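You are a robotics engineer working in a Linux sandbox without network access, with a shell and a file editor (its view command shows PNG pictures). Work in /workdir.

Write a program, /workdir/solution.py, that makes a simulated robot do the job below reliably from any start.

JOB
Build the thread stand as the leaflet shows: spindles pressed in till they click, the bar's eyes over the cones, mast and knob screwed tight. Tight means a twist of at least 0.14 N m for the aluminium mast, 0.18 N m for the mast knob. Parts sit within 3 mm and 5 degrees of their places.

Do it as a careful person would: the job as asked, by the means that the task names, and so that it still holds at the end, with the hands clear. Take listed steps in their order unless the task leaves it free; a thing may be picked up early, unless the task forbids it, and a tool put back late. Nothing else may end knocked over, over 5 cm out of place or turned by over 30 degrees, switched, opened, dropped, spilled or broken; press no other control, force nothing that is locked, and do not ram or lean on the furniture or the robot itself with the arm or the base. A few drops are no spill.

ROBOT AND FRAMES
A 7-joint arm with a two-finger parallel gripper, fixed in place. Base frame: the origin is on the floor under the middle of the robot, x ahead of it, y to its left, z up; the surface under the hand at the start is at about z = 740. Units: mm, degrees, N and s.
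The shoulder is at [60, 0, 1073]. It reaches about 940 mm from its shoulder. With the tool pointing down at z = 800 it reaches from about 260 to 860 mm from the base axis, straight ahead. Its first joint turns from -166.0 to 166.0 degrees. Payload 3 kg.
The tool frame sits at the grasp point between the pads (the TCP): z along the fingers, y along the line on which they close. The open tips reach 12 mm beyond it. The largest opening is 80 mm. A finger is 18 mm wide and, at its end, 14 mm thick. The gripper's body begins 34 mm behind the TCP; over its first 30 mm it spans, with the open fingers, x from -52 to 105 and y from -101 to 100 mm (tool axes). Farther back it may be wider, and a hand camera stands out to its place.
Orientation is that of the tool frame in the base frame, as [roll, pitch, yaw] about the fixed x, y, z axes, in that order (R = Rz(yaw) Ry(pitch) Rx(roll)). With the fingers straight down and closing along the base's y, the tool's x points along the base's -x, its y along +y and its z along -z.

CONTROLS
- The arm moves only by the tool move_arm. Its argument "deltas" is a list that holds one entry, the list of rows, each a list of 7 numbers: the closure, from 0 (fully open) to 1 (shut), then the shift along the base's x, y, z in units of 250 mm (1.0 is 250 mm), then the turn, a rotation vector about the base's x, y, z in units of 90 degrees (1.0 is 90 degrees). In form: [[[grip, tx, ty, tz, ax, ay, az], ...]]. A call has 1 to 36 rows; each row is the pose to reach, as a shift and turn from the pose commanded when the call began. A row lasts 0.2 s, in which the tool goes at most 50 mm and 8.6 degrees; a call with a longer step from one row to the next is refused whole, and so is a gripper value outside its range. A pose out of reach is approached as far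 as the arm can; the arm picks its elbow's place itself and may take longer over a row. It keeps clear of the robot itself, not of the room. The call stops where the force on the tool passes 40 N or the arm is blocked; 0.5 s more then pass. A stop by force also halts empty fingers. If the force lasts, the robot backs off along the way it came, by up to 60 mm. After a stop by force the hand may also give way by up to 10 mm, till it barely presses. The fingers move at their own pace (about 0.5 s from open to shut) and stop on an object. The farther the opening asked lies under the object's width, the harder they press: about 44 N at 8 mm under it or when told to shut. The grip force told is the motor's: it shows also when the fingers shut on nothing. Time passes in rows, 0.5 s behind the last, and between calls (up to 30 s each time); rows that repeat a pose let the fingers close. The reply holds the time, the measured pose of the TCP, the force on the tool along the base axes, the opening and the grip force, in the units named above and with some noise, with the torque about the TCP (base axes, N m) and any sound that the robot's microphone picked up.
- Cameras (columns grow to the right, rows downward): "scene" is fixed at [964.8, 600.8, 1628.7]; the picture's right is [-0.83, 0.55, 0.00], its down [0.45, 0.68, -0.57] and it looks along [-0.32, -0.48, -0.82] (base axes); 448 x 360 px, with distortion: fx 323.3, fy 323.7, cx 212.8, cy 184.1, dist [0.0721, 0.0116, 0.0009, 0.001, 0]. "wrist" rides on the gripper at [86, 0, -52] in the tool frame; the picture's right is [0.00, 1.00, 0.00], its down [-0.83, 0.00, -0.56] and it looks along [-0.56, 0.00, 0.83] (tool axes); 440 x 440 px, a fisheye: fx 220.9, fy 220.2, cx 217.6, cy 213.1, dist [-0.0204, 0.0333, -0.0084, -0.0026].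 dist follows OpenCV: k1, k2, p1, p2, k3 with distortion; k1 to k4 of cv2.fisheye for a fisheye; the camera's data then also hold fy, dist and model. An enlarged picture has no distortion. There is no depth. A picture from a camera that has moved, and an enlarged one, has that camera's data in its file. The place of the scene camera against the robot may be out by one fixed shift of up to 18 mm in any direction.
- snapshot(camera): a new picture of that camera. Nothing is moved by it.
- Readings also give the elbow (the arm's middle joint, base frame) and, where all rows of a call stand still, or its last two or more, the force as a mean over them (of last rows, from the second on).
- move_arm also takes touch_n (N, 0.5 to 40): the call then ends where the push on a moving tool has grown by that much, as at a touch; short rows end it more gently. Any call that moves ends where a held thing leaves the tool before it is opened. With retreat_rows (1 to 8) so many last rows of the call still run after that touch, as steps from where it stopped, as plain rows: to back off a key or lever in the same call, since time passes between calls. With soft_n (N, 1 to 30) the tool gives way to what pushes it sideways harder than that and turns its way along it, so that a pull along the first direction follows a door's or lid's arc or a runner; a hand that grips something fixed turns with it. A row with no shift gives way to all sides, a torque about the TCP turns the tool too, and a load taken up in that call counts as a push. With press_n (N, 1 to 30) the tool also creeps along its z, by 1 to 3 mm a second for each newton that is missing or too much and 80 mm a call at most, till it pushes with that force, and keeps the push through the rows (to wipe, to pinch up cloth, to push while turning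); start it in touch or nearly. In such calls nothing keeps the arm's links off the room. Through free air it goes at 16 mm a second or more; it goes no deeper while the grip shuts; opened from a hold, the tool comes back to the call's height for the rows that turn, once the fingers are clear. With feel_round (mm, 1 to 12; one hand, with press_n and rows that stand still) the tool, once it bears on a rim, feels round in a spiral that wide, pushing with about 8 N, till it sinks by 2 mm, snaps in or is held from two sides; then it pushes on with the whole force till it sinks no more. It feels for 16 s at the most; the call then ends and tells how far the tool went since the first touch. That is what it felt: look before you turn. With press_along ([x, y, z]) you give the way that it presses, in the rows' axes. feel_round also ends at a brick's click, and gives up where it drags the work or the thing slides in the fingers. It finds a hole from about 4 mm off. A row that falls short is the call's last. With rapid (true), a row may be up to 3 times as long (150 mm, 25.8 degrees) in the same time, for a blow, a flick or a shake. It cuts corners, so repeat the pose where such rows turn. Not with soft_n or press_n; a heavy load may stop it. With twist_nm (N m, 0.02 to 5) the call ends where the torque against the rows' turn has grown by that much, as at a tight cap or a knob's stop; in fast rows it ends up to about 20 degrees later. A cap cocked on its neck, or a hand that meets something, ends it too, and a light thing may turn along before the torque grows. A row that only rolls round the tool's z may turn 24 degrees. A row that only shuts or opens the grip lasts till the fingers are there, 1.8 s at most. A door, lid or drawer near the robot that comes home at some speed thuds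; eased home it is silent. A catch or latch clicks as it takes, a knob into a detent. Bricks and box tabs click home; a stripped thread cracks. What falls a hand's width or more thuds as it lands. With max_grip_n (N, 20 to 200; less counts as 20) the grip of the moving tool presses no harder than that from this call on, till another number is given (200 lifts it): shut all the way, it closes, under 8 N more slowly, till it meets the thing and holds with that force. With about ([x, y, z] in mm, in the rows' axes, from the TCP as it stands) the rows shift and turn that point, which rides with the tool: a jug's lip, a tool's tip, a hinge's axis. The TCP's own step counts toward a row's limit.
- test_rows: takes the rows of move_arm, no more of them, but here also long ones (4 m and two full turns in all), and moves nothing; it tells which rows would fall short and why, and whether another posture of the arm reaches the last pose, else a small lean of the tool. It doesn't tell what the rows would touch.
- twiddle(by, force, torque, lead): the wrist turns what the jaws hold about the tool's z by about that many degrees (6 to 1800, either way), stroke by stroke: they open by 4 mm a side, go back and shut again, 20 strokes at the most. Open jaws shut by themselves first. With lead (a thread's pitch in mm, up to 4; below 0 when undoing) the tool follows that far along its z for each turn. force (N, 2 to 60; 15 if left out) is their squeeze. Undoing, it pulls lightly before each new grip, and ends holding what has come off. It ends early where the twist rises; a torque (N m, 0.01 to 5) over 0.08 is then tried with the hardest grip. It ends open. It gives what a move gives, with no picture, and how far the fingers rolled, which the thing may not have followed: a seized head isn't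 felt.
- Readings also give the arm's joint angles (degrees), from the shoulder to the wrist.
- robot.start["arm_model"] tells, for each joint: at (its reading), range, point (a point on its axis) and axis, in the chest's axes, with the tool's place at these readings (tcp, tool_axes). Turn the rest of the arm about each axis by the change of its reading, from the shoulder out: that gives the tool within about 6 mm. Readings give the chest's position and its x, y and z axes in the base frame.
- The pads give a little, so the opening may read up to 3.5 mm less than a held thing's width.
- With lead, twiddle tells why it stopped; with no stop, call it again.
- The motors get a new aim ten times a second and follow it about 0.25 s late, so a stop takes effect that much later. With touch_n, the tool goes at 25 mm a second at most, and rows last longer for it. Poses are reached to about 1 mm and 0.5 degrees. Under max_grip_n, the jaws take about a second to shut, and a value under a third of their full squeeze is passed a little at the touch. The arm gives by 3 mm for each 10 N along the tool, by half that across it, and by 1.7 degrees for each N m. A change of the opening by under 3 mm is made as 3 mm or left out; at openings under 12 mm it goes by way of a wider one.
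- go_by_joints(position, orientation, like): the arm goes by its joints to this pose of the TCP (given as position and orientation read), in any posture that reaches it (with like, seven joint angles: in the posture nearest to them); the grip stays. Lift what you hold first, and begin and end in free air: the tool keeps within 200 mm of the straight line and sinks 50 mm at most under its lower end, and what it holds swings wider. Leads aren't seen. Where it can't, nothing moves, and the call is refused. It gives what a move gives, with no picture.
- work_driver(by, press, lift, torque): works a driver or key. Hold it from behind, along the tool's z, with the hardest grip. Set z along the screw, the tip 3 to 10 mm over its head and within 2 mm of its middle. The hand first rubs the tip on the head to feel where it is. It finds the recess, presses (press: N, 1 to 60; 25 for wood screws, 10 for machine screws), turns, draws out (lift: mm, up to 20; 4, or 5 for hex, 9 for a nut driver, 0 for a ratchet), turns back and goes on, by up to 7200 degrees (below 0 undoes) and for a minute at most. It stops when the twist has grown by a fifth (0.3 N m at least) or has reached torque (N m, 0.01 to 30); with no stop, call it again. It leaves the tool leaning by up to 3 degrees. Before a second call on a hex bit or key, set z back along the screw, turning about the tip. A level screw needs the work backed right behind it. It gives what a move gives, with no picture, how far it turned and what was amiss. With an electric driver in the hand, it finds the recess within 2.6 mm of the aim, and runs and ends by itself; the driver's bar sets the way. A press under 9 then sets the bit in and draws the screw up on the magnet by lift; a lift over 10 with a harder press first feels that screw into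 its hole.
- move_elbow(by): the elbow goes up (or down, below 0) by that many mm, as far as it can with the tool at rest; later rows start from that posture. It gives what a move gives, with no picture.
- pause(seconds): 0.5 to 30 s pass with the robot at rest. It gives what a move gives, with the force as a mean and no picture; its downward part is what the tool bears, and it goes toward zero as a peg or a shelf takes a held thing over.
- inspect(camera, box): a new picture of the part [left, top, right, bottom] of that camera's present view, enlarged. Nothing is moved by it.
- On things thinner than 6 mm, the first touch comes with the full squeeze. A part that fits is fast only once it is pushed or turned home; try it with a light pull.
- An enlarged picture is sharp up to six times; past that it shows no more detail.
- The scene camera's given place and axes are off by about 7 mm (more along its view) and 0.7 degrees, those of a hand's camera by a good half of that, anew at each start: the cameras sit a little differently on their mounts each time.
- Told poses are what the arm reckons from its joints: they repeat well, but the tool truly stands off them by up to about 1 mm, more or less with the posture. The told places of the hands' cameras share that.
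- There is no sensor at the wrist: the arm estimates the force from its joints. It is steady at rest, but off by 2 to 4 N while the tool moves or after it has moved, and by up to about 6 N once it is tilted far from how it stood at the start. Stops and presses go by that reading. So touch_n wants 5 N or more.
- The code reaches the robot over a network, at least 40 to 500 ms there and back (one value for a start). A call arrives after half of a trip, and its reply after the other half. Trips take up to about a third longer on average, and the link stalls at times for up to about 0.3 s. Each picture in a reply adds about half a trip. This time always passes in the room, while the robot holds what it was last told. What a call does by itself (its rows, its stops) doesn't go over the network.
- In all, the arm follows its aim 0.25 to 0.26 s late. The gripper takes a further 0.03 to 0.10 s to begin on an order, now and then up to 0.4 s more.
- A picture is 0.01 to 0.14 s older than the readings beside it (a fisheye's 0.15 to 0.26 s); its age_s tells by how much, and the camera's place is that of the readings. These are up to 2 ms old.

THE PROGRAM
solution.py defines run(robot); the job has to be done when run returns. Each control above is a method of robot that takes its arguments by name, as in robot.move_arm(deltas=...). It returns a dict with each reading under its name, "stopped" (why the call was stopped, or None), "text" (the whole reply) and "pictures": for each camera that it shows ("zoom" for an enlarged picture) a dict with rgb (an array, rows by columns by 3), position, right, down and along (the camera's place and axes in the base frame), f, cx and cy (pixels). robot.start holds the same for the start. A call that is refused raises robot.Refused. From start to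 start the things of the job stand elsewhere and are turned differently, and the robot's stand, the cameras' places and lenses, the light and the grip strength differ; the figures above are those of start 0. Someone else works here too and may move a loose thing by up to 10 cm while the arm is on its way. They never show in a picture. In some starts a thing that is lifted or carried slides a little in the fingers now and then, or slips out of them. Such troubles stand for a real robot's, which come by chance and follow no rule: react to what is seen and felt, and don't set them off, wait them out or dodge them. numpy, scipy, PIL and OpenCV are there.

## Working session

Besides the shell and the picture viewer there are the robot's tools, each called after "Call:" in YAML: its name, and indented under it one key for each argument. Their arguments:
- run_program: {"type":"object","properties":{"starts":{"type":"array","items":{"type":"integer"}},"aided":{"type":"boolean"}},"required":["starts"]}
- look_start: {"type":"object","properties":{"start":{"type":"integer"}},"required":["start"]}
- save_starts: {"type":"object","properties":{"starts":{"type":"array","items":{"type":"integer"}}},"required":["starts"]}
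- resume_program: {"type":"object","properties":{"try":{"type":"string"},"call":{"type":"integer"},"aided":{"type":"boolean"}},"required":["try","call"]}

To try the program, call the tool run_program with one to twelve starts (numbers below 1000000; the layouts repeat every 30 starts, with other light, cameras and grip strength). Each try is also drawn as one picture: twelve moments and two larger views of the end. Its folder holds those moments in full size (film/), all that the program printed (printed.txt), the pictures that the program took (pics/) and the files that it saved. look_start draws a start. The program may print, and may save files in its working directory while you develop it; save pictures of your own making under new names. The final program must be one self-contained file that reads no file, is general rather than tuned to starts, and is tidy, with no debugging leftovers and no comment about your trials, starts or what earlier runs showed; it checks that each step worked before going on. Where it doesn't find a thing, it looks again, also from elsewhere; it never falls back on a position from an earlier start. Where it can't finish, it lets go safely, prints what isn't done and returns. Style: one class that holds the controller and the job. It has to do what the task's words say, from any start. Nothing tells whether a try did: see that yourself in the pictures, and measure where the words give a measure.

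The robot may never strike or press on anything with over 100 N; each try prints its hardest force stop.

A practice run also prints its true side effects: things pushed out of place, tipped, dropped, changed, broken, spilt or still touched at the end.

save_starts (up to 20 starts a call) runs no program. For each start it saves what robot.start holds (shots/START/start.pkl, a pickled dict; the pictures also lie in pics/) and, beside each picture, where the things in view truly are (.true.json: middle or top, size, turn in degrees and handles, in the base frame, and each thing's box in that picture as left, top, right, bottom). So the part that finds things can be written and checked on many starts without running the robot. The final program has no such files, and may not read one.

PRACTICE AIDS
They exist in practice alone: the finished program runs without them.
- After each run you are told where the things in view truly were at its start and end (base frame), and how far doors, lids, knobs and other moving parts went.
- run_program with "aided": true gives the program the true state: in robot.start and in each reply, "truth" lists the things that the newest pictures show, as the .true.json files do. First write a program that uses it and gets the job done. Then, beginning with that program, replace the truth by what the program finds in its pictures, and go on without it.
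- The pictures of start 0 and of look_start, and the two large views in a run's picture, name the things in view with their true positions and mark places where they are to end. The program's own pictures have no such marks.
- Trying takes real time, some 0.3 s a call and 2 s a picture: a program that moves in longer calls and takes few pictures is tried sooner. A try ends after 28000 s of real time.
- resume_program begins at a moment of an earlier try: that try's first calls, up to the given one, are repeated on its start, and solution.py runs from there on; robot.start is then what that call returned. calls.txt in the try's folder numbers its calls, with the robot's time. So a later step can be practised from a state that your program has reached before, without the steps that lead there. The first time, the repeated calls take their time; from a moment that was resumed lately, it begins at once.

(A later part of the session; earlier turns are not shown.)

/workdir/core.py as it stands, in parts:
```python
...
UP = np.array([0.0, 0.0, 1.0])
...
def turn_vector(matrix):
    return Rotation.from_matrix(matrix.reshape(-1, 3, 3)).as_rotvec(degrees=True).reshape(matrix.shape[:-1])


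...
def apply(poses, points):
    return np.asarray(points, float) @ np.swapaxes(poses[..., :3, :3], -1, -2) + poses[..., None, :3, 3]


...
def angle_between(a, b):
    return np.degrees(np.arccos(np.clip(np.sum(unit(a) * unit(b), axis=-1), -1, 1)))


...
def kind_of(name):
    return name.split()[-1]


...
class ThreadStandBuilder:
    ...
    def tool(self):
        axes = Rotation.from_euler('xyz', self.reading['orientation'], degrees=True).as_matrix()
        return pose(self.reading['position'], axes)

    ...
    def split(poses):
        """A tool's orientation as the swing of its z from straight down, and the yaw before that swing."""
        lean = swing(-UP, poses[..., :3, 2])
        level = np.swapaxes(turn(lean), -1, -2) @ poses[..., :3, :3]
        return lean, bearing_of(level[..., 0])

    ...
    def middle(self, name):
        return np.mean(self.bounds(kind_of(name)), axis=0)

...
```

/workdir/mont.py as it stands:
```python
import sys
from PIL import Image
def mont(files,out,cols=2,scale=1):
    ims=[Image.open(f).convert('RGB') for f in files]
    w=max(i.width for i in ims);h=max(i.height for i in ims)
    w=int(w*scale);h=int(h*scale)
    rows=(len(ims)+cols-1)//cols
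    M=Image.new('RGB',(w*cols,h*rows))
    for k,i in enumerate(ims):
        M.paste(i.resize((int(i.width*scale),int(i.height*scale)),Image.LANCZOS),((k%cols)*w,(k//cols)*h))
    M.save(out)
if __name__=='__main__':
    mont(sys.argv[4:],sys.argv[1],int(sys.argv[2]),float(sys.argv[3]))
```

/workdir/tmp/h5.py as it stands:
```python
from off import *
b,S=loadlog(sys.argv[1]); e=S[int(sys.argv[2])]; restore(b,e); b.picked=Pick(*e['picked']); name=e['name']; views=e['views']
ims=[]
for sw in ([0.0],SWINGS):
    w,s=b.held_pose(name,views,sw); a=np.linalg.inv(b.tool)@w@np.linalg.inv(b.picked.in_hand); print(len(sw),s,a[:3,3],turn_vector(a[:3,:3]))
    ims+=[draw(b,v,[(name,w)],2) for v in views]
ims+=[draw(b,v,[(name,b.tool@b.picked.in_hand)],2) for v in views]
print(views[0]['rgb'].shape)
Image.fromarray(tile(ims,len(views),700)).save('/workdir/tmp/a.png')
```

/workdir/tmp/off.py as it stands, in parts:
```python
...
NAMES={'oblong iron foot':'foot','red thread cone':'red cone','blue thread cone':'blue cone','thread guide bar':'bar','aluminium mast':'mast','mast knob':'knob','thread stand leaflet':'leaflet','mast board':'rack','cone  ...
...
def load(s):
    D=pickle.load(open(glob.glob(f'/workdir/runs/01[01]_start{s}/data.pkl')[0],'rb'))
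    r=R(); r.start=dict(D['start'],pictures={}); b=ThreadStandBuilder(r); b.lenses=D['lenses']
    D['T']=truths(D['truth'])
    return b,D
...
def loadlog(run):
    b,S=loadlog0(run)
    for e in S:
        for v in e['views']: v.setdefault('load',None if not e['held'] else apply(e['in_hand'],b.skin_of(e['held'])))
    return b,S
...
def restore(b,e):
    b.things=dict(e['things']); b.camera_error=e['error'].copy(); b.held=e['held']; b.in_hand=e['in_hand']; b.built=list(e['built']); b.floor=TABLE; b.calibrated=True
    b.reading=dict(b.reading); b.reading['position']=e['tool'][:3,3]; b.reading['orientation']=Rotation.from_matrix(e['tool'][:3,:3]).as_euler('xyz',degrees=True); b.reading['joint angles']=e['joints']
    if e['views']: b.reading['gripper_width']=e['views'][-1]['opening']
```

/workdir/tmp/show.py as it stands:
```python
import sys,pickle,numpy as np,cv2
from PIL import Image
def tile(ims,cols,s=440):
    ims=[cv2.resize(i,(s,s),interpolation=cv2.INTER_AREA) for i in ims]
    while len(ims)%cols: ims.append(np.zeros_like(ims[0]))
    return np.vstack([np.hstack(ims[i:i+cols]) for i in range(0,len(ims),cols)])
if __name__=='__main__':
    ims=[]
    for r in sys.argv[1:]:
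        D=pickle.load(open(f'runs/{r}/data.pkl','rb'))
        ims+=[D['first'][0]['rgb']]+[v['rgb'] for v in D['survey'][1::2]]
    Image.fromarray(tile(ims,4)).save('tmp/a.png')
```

View /workdir/tmp/a.png

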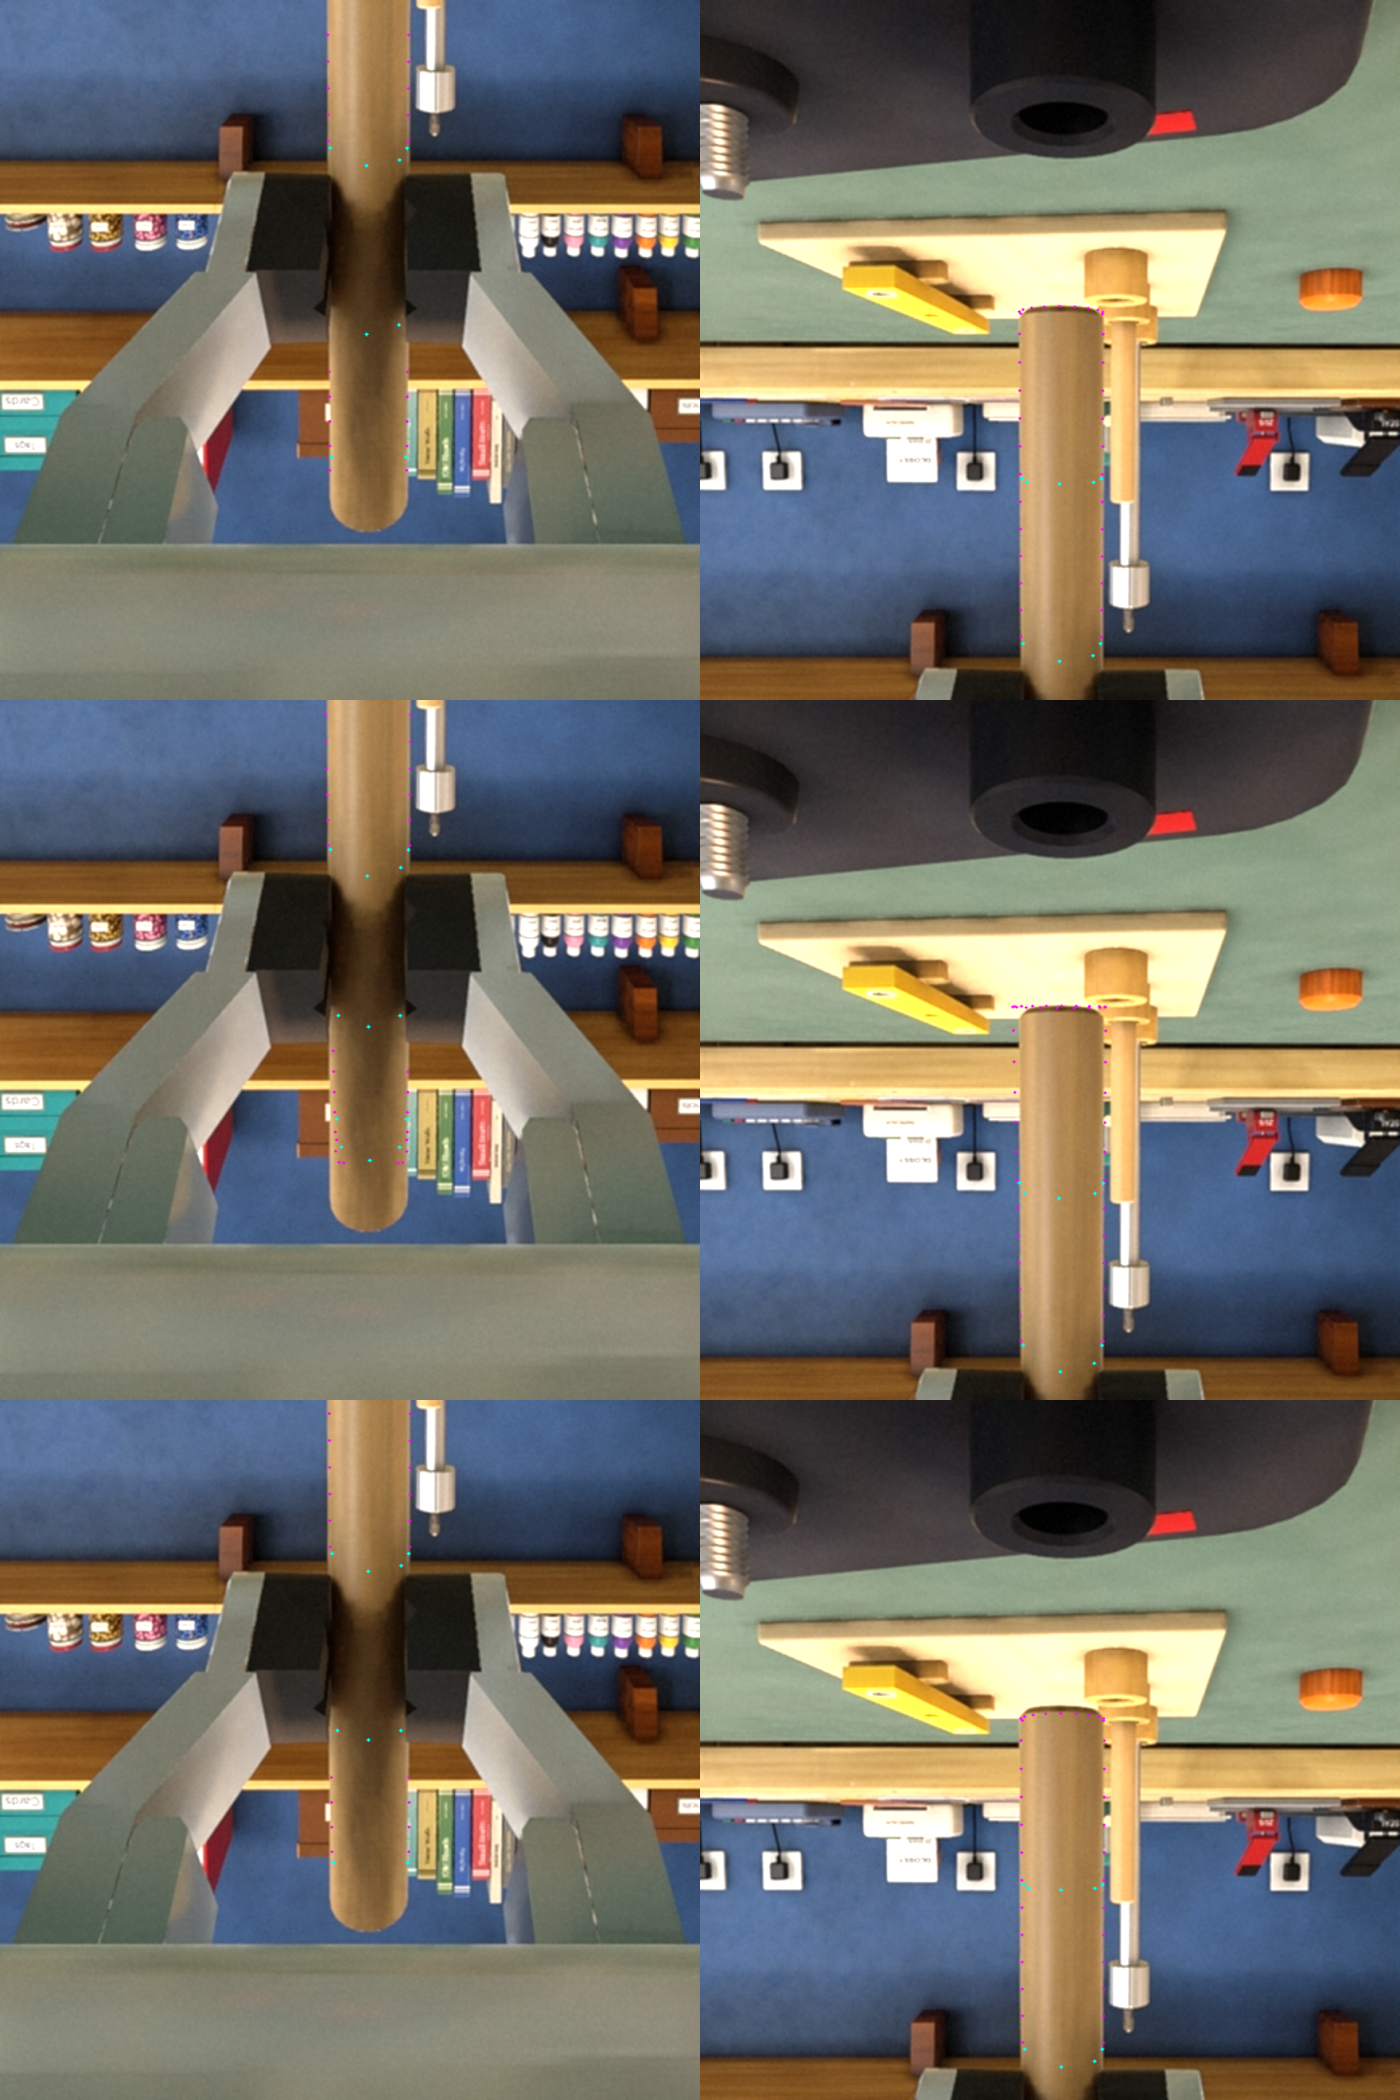

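```bash
cd /workdir && cat tmp/h3.py; grep -n -B8 "refine mast False \[0.3, 0.23\]" runs/021_start9/full.txt | cut -c1-120; grep -h "g[23][0-9]" runs/020_start6/full.txt | awk '{print $(NF-1)}' | sort | uniq -c | sort -k1 -n -r | head -12; sed -n 1,400p runs/021_start9/calls.txt | awk 'NR>=355 && NR<=385' | cut -c1-100; ls runs/021_start9/pics/*.png | awk -F/ '{print $NF}' | tr '\n' ' ' | cut -c 800-2200
```

```text
from off import *
import itertools
H=pickle.load(open('/workdir/tmp/holds.pkl','rb')); b,_=loadlog('015_start2')
BAD={('014_start7',13)}
CASES=[(0,0,0),(0,3.3,0),(0,12.4,0),(0,0,2.5),(0.7,0,-4),(0,4.5,7),(2,2,-16)]
def truth_pose(run,i,e):
    T=b.tool; w=T@e.get('before',e['in_hand'])
    if (run,i) in (('014_start7',6),('014_start7',15),('014_start7',57),('014_start8',64)): w=T@e['in_hand']
    if (run,i)==('015_start2',6): w=b.nudged(e['name'],w,np.array([1.1,0,0,0,3.6,0]),T)
    return w
def evaluate(kinds,verbose=False,cases=CASES,step=1):
    res={}
    for run,i,e in H[::step]:
        n=e['name']
        if kind_of(n) not in kinds or (run,i) in BAD or (run=='013' and kind_of(n) not in('knob','holder')): continue
        restore(b,e); T=b.tool; w=truth_pose(run,i,e); row=[]
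        for x,z,a in cases:
            pr=b.nudged(n,w,-np.array([x,0,z,0,a,0],float),T@pose((0,0,3)))
            w2,sc=b.held_pose(n,pr,e['views']); d=(w2-w)[:3,3]@T[:3,:3]
            row.append((d[0],d[2],angle_between(w2[:3,2],w[:3,2]),sc))
        for v in e['views']: v['maps'].clear()
        res.setdefault(kind_of(n),[]).append(row)
        if verbose: print(f'{run:11s}{i:3d} {n:14s}',' '.join('%5.1f,%4.1f/%3.0f s%.2f|'%r for r in row),flush=True)
    for k,r in res.items():
        r=np.array(r); bad=(np.abs(r[...,0])>1.6)|(np.abs(r[...,1])>2)|(r[...,2]>3)
        print(f'{k:8s} n={len(r)} bad per case',bad.sum(0),'median x',np.median(np.abs(r[...,0]),0).round(1),'min score',r[...,3].min().round(2),flush=True)
if __name__=='__main__':
    import os
    for kv in os.environ.get('SET','').split(): exec('core.'+kv)
    evaluate(sys.argv[1].split(','),len(sys.argv)>2)
545-[756s cpu 123] survey mast at [669.68 400.92 760.02] tilt 79.1 yaw 85.0 err [  5.68 -26.08   5.02] true yaw 174.0
546-  #339 move_arm  p[645.9, 209.0, 1008.4] d[-0.4 -0.5 -0.4] F[0.1, 0.8, 3.0] T[0.0, 0.2, 0.16] w9.9 g0.0 hardest pres
547-  #340 move_arm  p[686.2, 410.8, 963.9] d[-0.4  0.1  0.1] F[0.0, -0.6, 3.0] T[-0.07, 0.0, 0.14] w9.9 g0.1 hardest pr
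548-  #341 inspect
549-[770s cpu 123] refine mast True [0.3] at [662.57 409.83 760.52] tilt 88.2 yaw 90.8 err [ -1.43 -17.17   5.52] true y
550-  #342 move_arm  p[671.0, 360.7, 955.4] d[-0.4 -0.   0.5] F[-2.8, 0.8, 0.1] T[0.0, -0.3, 0.05] w9.9 g0.1 hardest pre
551-  #343 move_arm  p[663.0, 331.5, 949.8] d[ 0.4 -0.1  0.1] F[-1.5, 0.5, 0.8] T[0.01, -0.18, 0.19] w9.9 g0.1 hardest p
552-  #344 inspect
553:[776s cpu 124] refine mast False [0.3, 0.23] at [662.57 409.83 760.52] tilt 88.2 yaw 90.8 err [ -1.43 -17.17   5.52]
355 797.3 s inspect
356 808.1 s move_arm
357 811.4 s move_arm
358 811.5 s inspect
359 816.5 s move_arm
360 816.6 s inspect
361 826.0 s move_arm
362 828.0 s move_arm
363 828.1 s inspect
364 831.7 s move_arm
365 834.7 s move_arm
366 834.8 s inspect
367 839.7 s move_arm
368 843.9 s move_arm
369 844.0 s inspect
370 845.3 s move_elbow
371 848.2 s move_arm
372 848.3 s inspect
373 849.2 s move_elbow
374 852.0 s move_arm
375 852.1 s inspect
376 863.1 s move_arm
377 866.4 s move_arm
378 866.5 s inspect
379 870.9 s move_arm
380 871.0 s inspect
381 874.5 s move_arm
382 874.6 s inspect
383 878.4 s move_arm
384 878.5 s inspect
385 879.9 s move_elbow
1_zoom.png 239_scene.png 244_zoom.png 246_zoom.png 248_zoom.png 251_zoom.png 253_zoom.png 257_zoom.png 266_zoom.png 267_zoom.png 268_zoom.png 270_zoom.png 271_zoom.png 278_zoom.png 281_zoom.png 287_zoom.png 296_zoom.png 298_zoom.png 300_zoom.png 302_zoom.png 303_zoom.png 311_zoom.png 312_zoom.png 313_zoom.png 315_zoom.png 316_zoom.png 317_zoom.png 319_zoom.png 320_zoom.png 321_zoom.png 329_zoom.png 331_zoom.png 335_zoom.png 337_zoom.png 339_zoom.png 344_zoom.png 345_zoom.png 347_zoom.png 348_zoom.png 351_zoom.png 352_zoom.png 359_zoom.png 362_zoom.png 365_zoom.png 373_scene.png 378_zoom.png 380_zoom.png 382_zoom.png 385_zoom.png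 388_zoom.png 391_zoom.png 393_zoom.png 396_zoom.png 398_zoom.png 400_zoom.png 403_zoom.png 405_zoom.png 409_zoom.png 412_zoom.png 415_zoom.png 418_zoom.png 421_zoom.png 424_zoom.png 427_zoom.png 429_zoom.png 431_zoom.png 435_zoom.png 437_zoom.png 439_zoom.png 441_zoom.png 443_zoom.png 445_zoom.png 447_zoom.png 453_zoom.png 456_zoom.png 459_zoom.png 461_zoom.png 463_zoom.png 465_zoom.png 467_zoom.png 469_zoom.png 475_zoom.png 478_zoom.png 481_zoom.png 483_zoom.png 485_zoom.png 487_zoom.png 490_zoom.png 492_zoom.png 495_zoom.png 498_zoom.png 500_zoom.png 502_zoom.png 504_zoom.png 506_zoom.png 508_zoom.png 510_zoom.png 512_zoom.png 514_zoom.png 518_zoom.png 520_zoom.png 522_zoom.png 525_zoom.png 527_zoom.png 531_zoom.png 533_zoom.png 537_zoom.png 546_scene.grep: runs/020_start6/full.txt: No such file or directory
```

```bash
cd /workdir && P=runs/021_start9/pics; python3 mont.py tmp/a.png 4 1.0 $P/385_zoom.png $P/388_zoom.png $P/391_zoom.png $P/393_zoom.png $P/396_zoom.png $P/398_zoom.png $P/400_zoom.png $P/403_zoom.png $P/405_zoom.png $P/409_zoom.png $P/412_zoom.png $P/415_zoom.png
```

```text
(no output)
```

View /workdir/tmp/a.png

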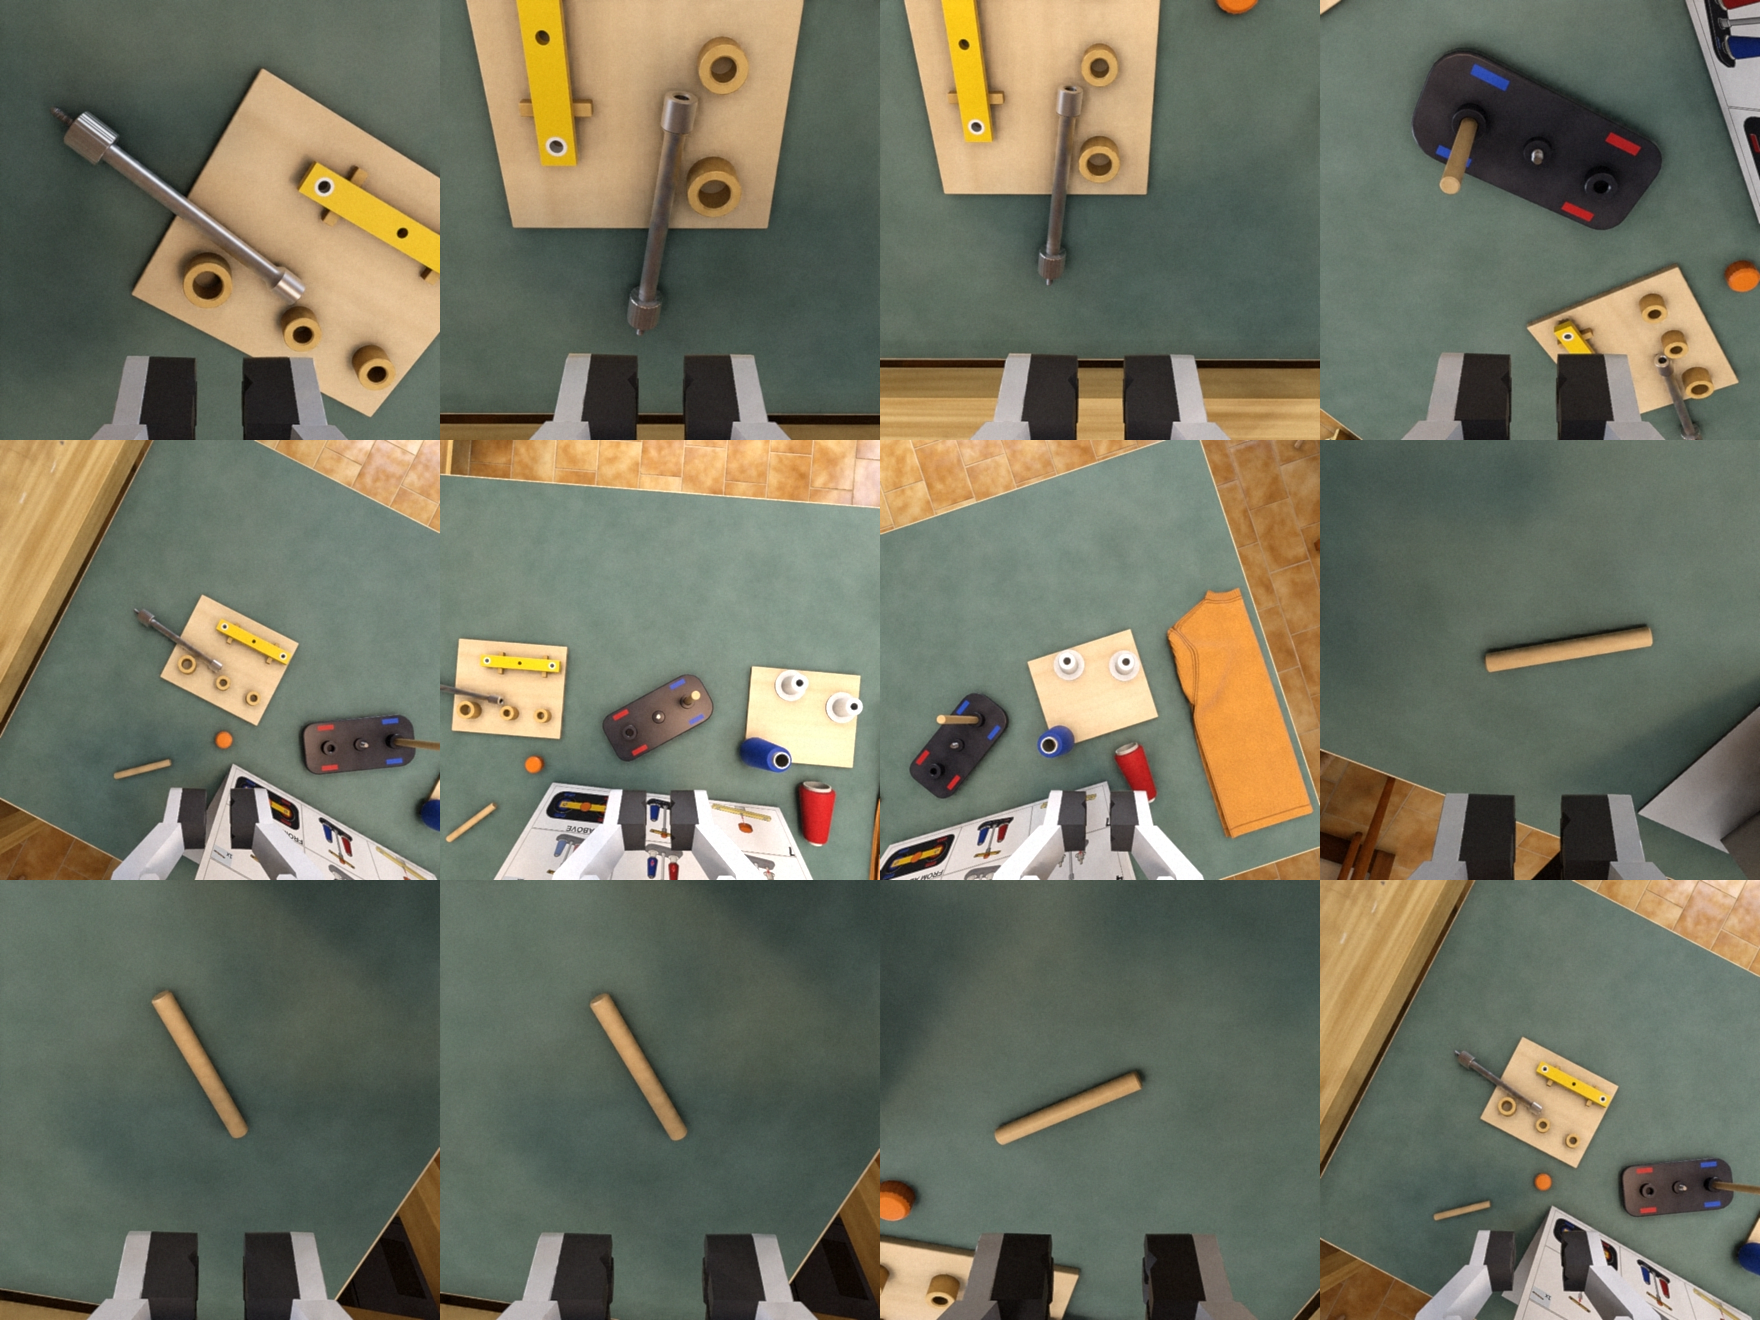

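```bash
cd /workdir && grep -n -E "#26[0-9] " runs/021_start9/full.txt | cut -c1-420; grep -n "lower second" runs/021_start9/full.txt | cut -c1-250; python3 - <<'E'
import json
d=json.load(open('/workdir/runs/021_start9/pics/000_scene.json')); print(d.keys())
E
cat runs/021_start9/printed.txt | tail -5; ls runs/021_start9
```

```text
417:  #260 inspect
419:  #261 move_arm  p[681.0, 7.5, 859.7] d[ 0.  -0.2  0.3] F[-3.9, 3.4, 0.6] T[0.11, -0.07, 0.53] w10.6 g29.9
420:  #262 inspect
421:  #263 inspect
425:  #264 move_arm  p[679.4, 4.6, 840.0] d[-0.1  0.3 -0.5] F[-4.1, 3.3, -0.8] T[0.05, 0.0, 0.42] w10.6 g29.5
426:  #265 move_arm {'touch_n': 10} p[679.6, 4.6, 834.3] d[0. 0. 0.] F[-3.4, 3.1, 2.0] T[0.15, -0.17, 0.45] w10.6 g30.5 stopped in row 6: the force on the tool changed by as much as was asked; the commanded pose now lies on the row's line, as far along as the tool got
427:  #266 move_arm {'press_n': 14, 'feel_round': 4, 'press_along': [0, 0, -1]} p[684.5, 10.6, 832.9] d[0. 0. 0.] F[-4.96, 3.39, 6.85] T[-0.15, 0.04, 0.31] w10.6 g30.4 the tool went since the first touch: [4.9, 5.7, -1.5] the upper arm leant on something, up to 42 N hardest press of base, trunk or arm so far: 40 N stops so far: 1 stopped in row 4: the arm was blocked (upper arm on something outside); the commanded po
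428:  #267 move_arm  p[684.5, 10.3, 840.6] d[ 0.  -0.3  0.1] F[-1.7, 2.0, -2.0] T[-0.19, 0.22, 0.15] w10.6 g30.6 hardest press of base, trunk or arm so far: 40 N stops so far: 1
430:  #268 move_arm {'touch_n': 20} p[684.4, 10.2, 889.9] d[-0.1 -0.3 -0.6] F[-4.6, 4.6, -1.1] T[-0.09, 0.13, 0.58] w10.6 g29.9 hardest press of base, trunk or arm so far: 40 N stops so far: 1
432:  #269 move_arm  p[678.9, 5.1, 859.6] d[-0.   0.5  0.1] F[-4.9, 4.3, -0.1] T[-0.03, 0.03, 0.49] w10.6 g30.0 hardest press of base, trunk or arm so far: 40 N stops so far: 1
424:[584s cpu 103] lower second spindle [679.45   4.31 821.75] (array([-68.81,  35.41,   0.  ]), np.float64(-117.11790663173562)) foot at [644.69  46.98 757.5 ] tilt 0.0 yaw -57.2 err [-0.31 -0.02  0.5 ] true yaw -57.0
451:[622s cpu 107] lower second spindle [679.95   5.7  821.62] (array([-68.96,  35.32,   0.  ]), np.float64(-117.14651920094947)) foot at [644.8   47.22 757.5 ] tilt 0.0 yaw -57.1 err [-0.2   0.22  0.5 ] true yaw -57.0
494:[692s cpu 113] lower second spindle [679.87   7.98 820.81] (array([-71.29,  29.01,   0.  ]), np.float64(-112.12480738006737)) foot at [644.54  46.98 757.5 ] tilt 0.0 yaw -57.1 err [-0.46 -0.02  0.5 ] true yaw -57.0
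dict_keys(['position', 'right', 'down', 'along', 'f', 'cx', 'cy', 'fy', 'dist', 'model', 'age_s'])
calls.txt
film
film.png
full.txt
pics
printed.txt
solution.py
```

```bash
cd /workdir/tmp && ls ../runs/*/log.pkl | tr '\n' ' '; cat > mkholds.py <<'E'
from off import *
H=[]
for f in sorted(glob.glob('/workdir/runs/0*/log.pkl')):
    run=f.split('/')[-2]
    if run<'015': continue
    b,S=loadlog(run)
    H+=[(run,i,e) for i,e in enumerate(S) if e['what']=='hold' and e['views']]
pickle.dump(H,open('holds2.pkl','wb')); print(len(H))
for run,i,e in H:
    restore(b,e); n=e['name']; c=apply(b.tool@e['in_hand'],[b.middle(n)])[0]
    ts=[np.array(t['centre']) for t in e['truth'] if kind_of(NAMES.get(t['name'],'?'))==kind_of(n)]
    err=min((c-t for t in ts),key=np.linalg.norm) if ts else None
    d=e['in_hand']@np.linalg.inv(e['before'])
    if np.linalg.norm(d[:3,3])>0 or err is None or np.linalg.norm(err)>2.5: print(run,i,n,'tilt %.0f'%angle_between(e['before'][:3,2],-UP),d[:3,3],turn_vector(d[:3,:3]),'err',err,'picked' in e and e['picked'] is not None)
E
python3 mkholds.py
```

```text
../runs/012_start0/log.pkl ../runs/013_start0/log.pkl ../runs/014_start7/log.pkl ../runs/014_start8/log.pkl ../runs/015_start0/log.pkl ../runs/015_start1/log.pkl ../runs/015_start2/log.pkl ../runs/015_start5/log.pkl ../runs/016_start12/log.pkl ../runs/016_start19/log.pkl ../runs/016_start6/log.pkl ../runs/020_start2/log.pkl ../runs/020_start3/log.pkl ../runs/020_start4/log.pkl ../runs/020_start6/log.pkl ../runs/021_start10/log.pkl ../runs/021_start11/log.pkl 126
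015_start0 51 bar tilt 12 [ 0.  0. -0.] [ 0. -0.  0.] err [-0.18 -0.88  0.18] False
015_start0 58 knob tilt 0 [-0.17 -0.17 -0.06] [ 0.    2.85 -0.  ] err [ 0.32 -0.64 -0.2 ] False
015_start1 59 knob tilt 0 [-0.15 -0.4   0.1 ] [-0.01  2.16  0.  ] err [ 0.33  0.05 -0.54] False
015_start2 6 first spindle tilt 0 [0. 0. 0.] [0. 0. 0.] err [0.16 3.13 0.65] False
015_start2 22 knob tilt 0 [-0.18 -0.08 -0.24] [ 0.01  2.12 -0.  ] err [-0.33 -0.61  0.7 ] False
015_start2 49 knob tilt 0 [-2.03 -0.11  2.01] [ 0.   0.3 -0. ] err [ 0.15  1.5  -1.8 ] False
015_start2 55 knob tilt 0 [-2.03 -0.    2.13] [-0.    0.16  0.  ] err [ 1.15  1.96 -1.81] False
015_start2 112 knob tilt 0 [-1.99 -0.12  1.95] [-0.    0.04 -0.  ] err [ 0.71  1.57 -1.42] False
015_start2 118 knob tilt 0 [-2.04 -0.24  1.99] [-0.    0.18 -0.  ] err [ 0.49  1.84 -0.83] False
015_start5 16 mast tilt 0 [ 0.07 -0.29  0.43] [-0.18  0.64 -0.  ] err [-0.38 -0.65  0.8 ] False
015_start5 33 second holder tilt 24 [ 0.  0. -0.] [ 0. -0.  0.] err [-0.69 -0.12 -0.18] False
015_start5 47 blue cone tilt 0 [ 0.1  -0.68 -1.1 ] [ 0.09 -0.72 -0.  ] err [0.08 0.06 0.76] False
016_start12 59 knob tilt 48 [0. 0. 0.] [ 0. -0.  0.] err [-0.25 -0.79 -0.53] True
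016_start19 5 blue cone tilt 90 [-2.   -0.27  0.15] [ 0.   -0.45  0.1 ] err [ 0.49  0.38 -1.65] True
016_start19 29 first holder tilt 0 [-0.2  -0.22 -1.39] [-0.04  0.05 -0.  ] err [-0.5  -0.59  0.18] True
016_start19 43 red cone tilt 48 [-0.  0.  0.] [0. 0. 0.] err [-0.07 -1.07  0.52] True
016_start19 57 bar tilt 0 [-0.19 -0.07 -1.36] [-0.    0.35  0.21] err [0.44 0.14 0.36] True
016_start6 7 blue cone tilt 115 [-0.  0.  0.] [ 0. -0.  0.] err [ 0.71  0.17 -0.03] True
016_start6 11 blue cone tilt 48 [-1.03  0.01 -0.78] [-0.09  0.17  0.1 ] err [ 0.21 -0.85  0.31] True
016_start6 57 blue cone tilt 0 [ 0.03 -0.22  0.02] [-0.01 -0.95 -0.  ] err [ 0.08 -0.23  0.49] True
020_start3 5 blue cone tilt 24 [ 0.  0. -0.] [0. 0. 0.] err [-0.32 -0.55 -0.61] True
020_start6 5 blue cone tilt 115 [-0.  0.  0.] [ 0. -0.  0.] err [0.98 0.12 0.14] True
020_start6 9 blue cone tilt 48 [-0.  0.  0.] [0. 0. 0.] err [ 0.5  -1.46 -0.95] True
020_start6 26 mast tilt 12 [ 0.  0. -0.] [ 0. -0.  0.] err [ 0.9  -0.23  0.53] True
020_start6 54 blue cone tilt 0 [ 0.11 -0.15 -1.2 ] [ 0.17 -0.72 -0.  ] err [ 0.48 -0.38  0.97] True
020_start6 63 bar tilt 25 [-0.  0.  0.] [ 0. -0. -0.] err [ 1.22 -0.04 -1.13] True
021_start10 5 blue cone tilt 90 [ 0.31  0.24 -3.33] [-0.    0.88 -0.04] err [-0.64 -0.27  2.68] True
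021_start10 16 first spindle tilt 60 [-0.48 -0.08  0.59] [-0.04  9.9   0.06] err [-0.46 -0.07 -1.34] True
021_start11 10 first spindle tilt 60 [17.2  -0.42 12.05] [ 0.01 48.43 -0.  ] err [  8.97  -4.73 -25.01] True
021_start11 11 first spindle tilt 108 [ -5.03  -0.01 -22.16] [ -0.01 -39.44   0.  ] err [1.04 2.63 1.47] True
021_start11 17 first spindle tilt 75 [-0.6  -0.53 -1.66] [-0.04  0.1  -0.15] err [0.72 0.73 0.05] True
021_start11 68 first holder tilt 12 [ 0.  0. -0.] [ 0. -0.  0.] err [ 0.55 -0.18  0.13] True
021_start11 101 knob tilt 24 [ 0.  0. -0.] [0. 0. 0.] err [ 0.36  0.01 -0.14] True
```

```bash
cd /workdir/tmp && python3 h5.py 021_start11 10 && cp a.png b.png && python3 h5.py 021_start10 5 && python3 ../mont.py a.png 2 0.65 b.png a.png; grep -n -A12 "take first spindle point \[.*64" ../runs/021_start11/full.txt | cut -c1-170 | head -50
```

```text
1 0.25457875199069957 [ 3.88 -0.56  1.54] [ 0.02  0.09 -0.04]
141 0.36563653320059936 [17.2  -0.42 12.05] [ 0.01 48.43 -0.  ]
(440, 440, 3)
1 0.30655413333110554 [ 0.31  0.24 -3.33] [ 0.    0.88 -0.04]
141 0.30655413333110554 [ 0.31  0.24 -3.33] [ 0.    0.88 -0.04]
(440, 440, 3)
66:[79s cpu 22] take first spindle point [ 0. -0. 85.] tilt 0.0 tool [378.85 565.52 832.66] lean (array([ 0., -0.,  0.]), np.float64(-77.50438201943378))
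67-  #28 move_arm  p[379.0, 507.2, 960.1] d[-0.2  0.4  0.1] F[-0.55, 1.54, -0.93] T[-0.04, -0.11, 0.08] w25.2 g0.1
68-  #29 move_elbow {'by': 150} p[379.1, 507.1, 960.1] d[-0.1  0.3  0.1] F[0.1, 0.3, 0.1] T[0.06, -0.05, 0.05] w25.2 g0.1 out of reach, approached as far as the arm can: 
69-  #30 move_arm  p[378.5, 565.1, 882.8] d[-0.3 -0.4  0.1] F[-0.5, -0.6, 1.8] T[0.04, -0.03, 0.06] w25.2 g0.2
70-  #31 move_elbow {'by': 150} p[378.6, 565.3, 882.3] d[-0.2 -0.1 -0.4] F[-0.4, -0.1, 1.5] T[-0.04, 0.03, 0.03] w25.2 g0.0 out of reach, approached as far as the arm can
71-  #32 inspect
72-[88s cpu 23] refine first spindle True [0.75, 0.56, 0.59] at [379.08 565.55 799.86] tilt 0.0 yaw 137.5 err [ 1.08  0.55 -0.14] true yaw 138.0
73-  #33 move_arm  p[379.5, 565.5, 872.5] d[ 0.4 -0.   0.1] F[0.0, 0.2, -0.1] T[-0.04, 0.02, 0.06] w25.2 g0.0
74-  #34 move_arm {'touch_n': 10} p[379.4, 565.6, 831.8] d[ 0.3  0.1 -0.6] F[-0.8, 0.7, 2.5] T[-0.14, -0.06, 0.12] w25.2 g0.0
75-  #35 move_arm  p[379.4, 565.5, 831.9] d[ 0.2 -0.1 -0.3] F[0.18, 0.75, 1.74] T[-0.11, 0.07, 0.14] w11.9 g30.2
76-  #36 move_arm {'touch_n': 12} p[379.1, 565.3, 882.7] d[-0.1 -0.3  0.5] F[0.2, 0.3, 0.4] T[0.01, 0.07, -0.17] w11.9 g30.5
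77-  #37 move_arm  p[552.2, 445.1, 879.1] d[-0.1 -0.1 -0.4] F[-0.8, 1.3, 1.1] T[-0.17, 0.03, -0.02] w41.9 g0.0
78-  #38 move_arm  p[552.0, 445.2, 879.6] d[-0.3 -0.   0.1] F[-0.85, -0.23, 0.71] T[0.03, -0.12, -0.07] w0.0 g23.2
--
112:[138s cpu 31] take first spindle point [10.5 -0.  64. ] tilt 60.0 tool [527.08 404.39 772.77] lean (array([28.64,  9.86, -0.  ]), np.float64(109.13403505821731))
113-  #53 move_arm  p[554.3, 366.5, 926.0] d[-0.   0.2 -0. ] F[-0.53, 1.79, -0.44] T[-0.06, 0.09, -0.03] w25.0 g0.0
114-  #54 move_arm  p[538.3, 389.3, 882.5] d[0.3 0.1 0.4] F[0.7, 1.2, 1.0] T[0.0, 0.05, 0.13] w25.0 g0.1
115-  #55 move_arm  p[527.1, 404.0, 822.6] d[ 0.  -0.4 -0.2] F[-0.6, 1.7, 1.6] T[-0.21, -0.16, 0.01] w25.0 g0.1
116-  #56 move_elbow {'by': 150} p[527.1, 404.0, 822.7] d[ 0.  -0.3 -0. ] F[-0.7, 1.9, 1.4] T[-0.19, -0.17, 0.01] w25.0 g0.0 out of reach, approached as far as the arm ca
117-  #57 inspect
118-[152s cpu 31] refine first spindle True [0.79, 0.71, 0.82] at [522.99 415.51 761.9 ] tilt 90.5 yaw 101.0 err [-0.01 -0.49 -0.1 ] true yaw -161.0
119-  #58 move_arm  p[526.5, 404.8, 813.0] d[-0.3  0.2  0.7] F[-0.9, 1.4, 1.6] T[-0.21, -0.17, 0.02] w25.0 g0.0
120-  #59 move_arm {'touch_n': 10} p[527.0, 404.9, 772.3] d[0.2 0.3 0. ] F[-1.4, 2.0, 1.7] T[-0.22, -0.32, -0.11] w25.0 g0.0
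121-  #60 move_arm  p[526.8, 405.0, 772.4] d[-0.   0.4  0.1] F[-1.33, 1.99, 1.93] T[-0.22, -0.31, -0.1] w10.6 g29.4
122-  #61 move_arm {'touch_n': 12} p[526.7, 404.4, 821.7] d[-0.1 -0.2 -0.6] F[-1.6, 2.9, 0.2] T[-0.23, -0.27, -0.22] w10.6 g30.0
123-  #62 move_arm  p[539.5, 417.1, 891.9] d[ 0.4 -0.2 -0.2] F[-1.8, 2.0, 0.4] T[-0.17, -0.39, 0.04] w10.6 g29.9
124-  #63 move_arm  p[554.1, 433.1, 891.5] d[-0.2  0.1 -0.6] F[-1.8, 2.3, 1.7] T[-0.3, -0.43, 0.06] w10.6 g30.3
--
180:[251s cpu 47] take first spindle point [-10.5  -0.   64. ] tilt 75.0 tool [515.22   8.81 755.85] lean (array([15.1 ,  1.03, -0.  ]), np.float64(-85.85048162444293))
181-  #94 move_arm  p[499.8, -35.9, 907.0] d[-0.5  0.4 -0.1] F[0.78, 0.96, 1.01] T[0.07, 0.14, 0.02] w24.7 g0.1
182-  #95 move_elbow {'by': 150} p[499.8, -35.9, 907.0] d[-0.5  0.4 -0.1] F[0.7, 0.8, 1.0] T[0.07, 0.15, 0.02] w24.7 g0.0 out of reach, approached as far as the arm can: 
183-  #96 move_arm  p[514.9, 9.0, 806.4] d[-0.3  0.2  0.5] F[-1.3, 1.3, 1.8] T[-0.1, -0.07, -0.06] w24.7 g0.0
184-  #97 move_elbow {'by': 150} p[515.0, 9.2, 806.4] d[-0.1  0.3  0.4] F[-1.6, 2.6, 1.2] T[-0.2, -0.17, -0.02] w24.7 g0.1 out of reach, approached as far as the arm can:
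185-  #98 inspect
186-[260s cpu 47] refine first spindle True [0.81, 0.75, 0.66] at [514.53  20.27 745.5 ] tilt 90.1 yaw 62.6 err [ 0.53 -0.73 -0.5 ] true yaw 4.0
187-  #99 move_arm  p[515.4, 8.2, 796.2] d[ 0.  -0.6  0.2] F[-0.1, 1.9, 1.5] T[-0.07, -0.07, 0.13] w24.7 g0.1
188-  #100 move_arm {'touch_n': 10} p[515.8, 8.7, 755.8] d[ 0.4 -0.1 -0.2] F[-2.2, 2.1, 0.0] T[-0.09, -0.22, 0.03] w24.7 g0.1
189-  #101 move_arm  p[515.8, 8.7, 755.9] d[ 0.3 -0.1 -0. ] F[-2.33, 2.14, -0.13] T[-0.11, -0.21, 0.04] w10.6 g30.2
190-  #102 move_arm {'touch_n': 12} p[515.4, 9.0, 806.1] d[-0.1  0.2  0.2] F[0.7, 1.7, 0.4] T[-0.24, 0.05, 0.0] w10.6 g30.1
191-  #103 move_arm  p[585.1, 345.2, 986.0] d[ 0.3 -0.1  0. ] F[0.1, -0.6, 0.7] T[0.18, -0.08, 0.17] w10.6 g30.0
192-  #104 move_arm  p[544.6, 453.3, 859.2] d[-0.3 -0.4  0.1] F[1.1, -2.0, 2.0] T[0.44, 0.09, 0.43] w10.6 g29.4
--
204:[295s cpu 49] take first spindle point [ 0. -0. 85.] tilt 0.0 tool [551.55 445.67 842.34] lean (array([ 0., -0.,  0.]), np.float64(-95.13343785952341))
205-  #113 move_arm  p[546.2, 452.5, 870.8] d[ 0.2  0.1 -0.6] F[1.18, -0.03, 0.27] T[0.29, 0.04, 0.25] w25.6 g0.1
206-  #114 move_arm  p[549.7, 448.4, 901.2] d[-0.1  0.6 -0.2] F[0.1, -0.5, 1.4] T[0.32, 0.05, 0.06] w25.6 g0.0
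207-  #115 move_arm  p[551.9, 445.8, 892.5] d[0.3 0.1 0.2] F[0.9, 2.3, 0.5] T[-0.18, 0.16, 0.16] w25.6 g0.0
208-  #116 move_elbow {'by': 150} p[551.9, 445.8, 892.5] d[0.3 0.1 0.1] F[0.7, 2.2, 0.6] T[-0.2, 0.14, 0.17] w25.6 g0.1 out of reach, approached as far as the arm can: ro
209-  #117 move_arm  p[551.9, 446.0, 882.2] d[ 0.3  0.3 -0.1] F[0.1, 2.5, 1.9] T[-0.14, 0.03, 0.18] w25.6 g0.2
210-  #118 move_arm {'touch_n': 10} p[551.7, 445.8, 842.0] d[ 0.1  0.1 -0.3] F[-0.6, 1.0, 0.4] T[-0.12, 0.0, 0.13] w25.6 g0.1
211-  #119 move_arm  p[551.7, 445.8, 842.2] d[ 0.1  0.1 -0.1] F[-0.43, 0.91, 0.25] T[-0.1, 0.01, 0.11] w11.5 g29.6
```

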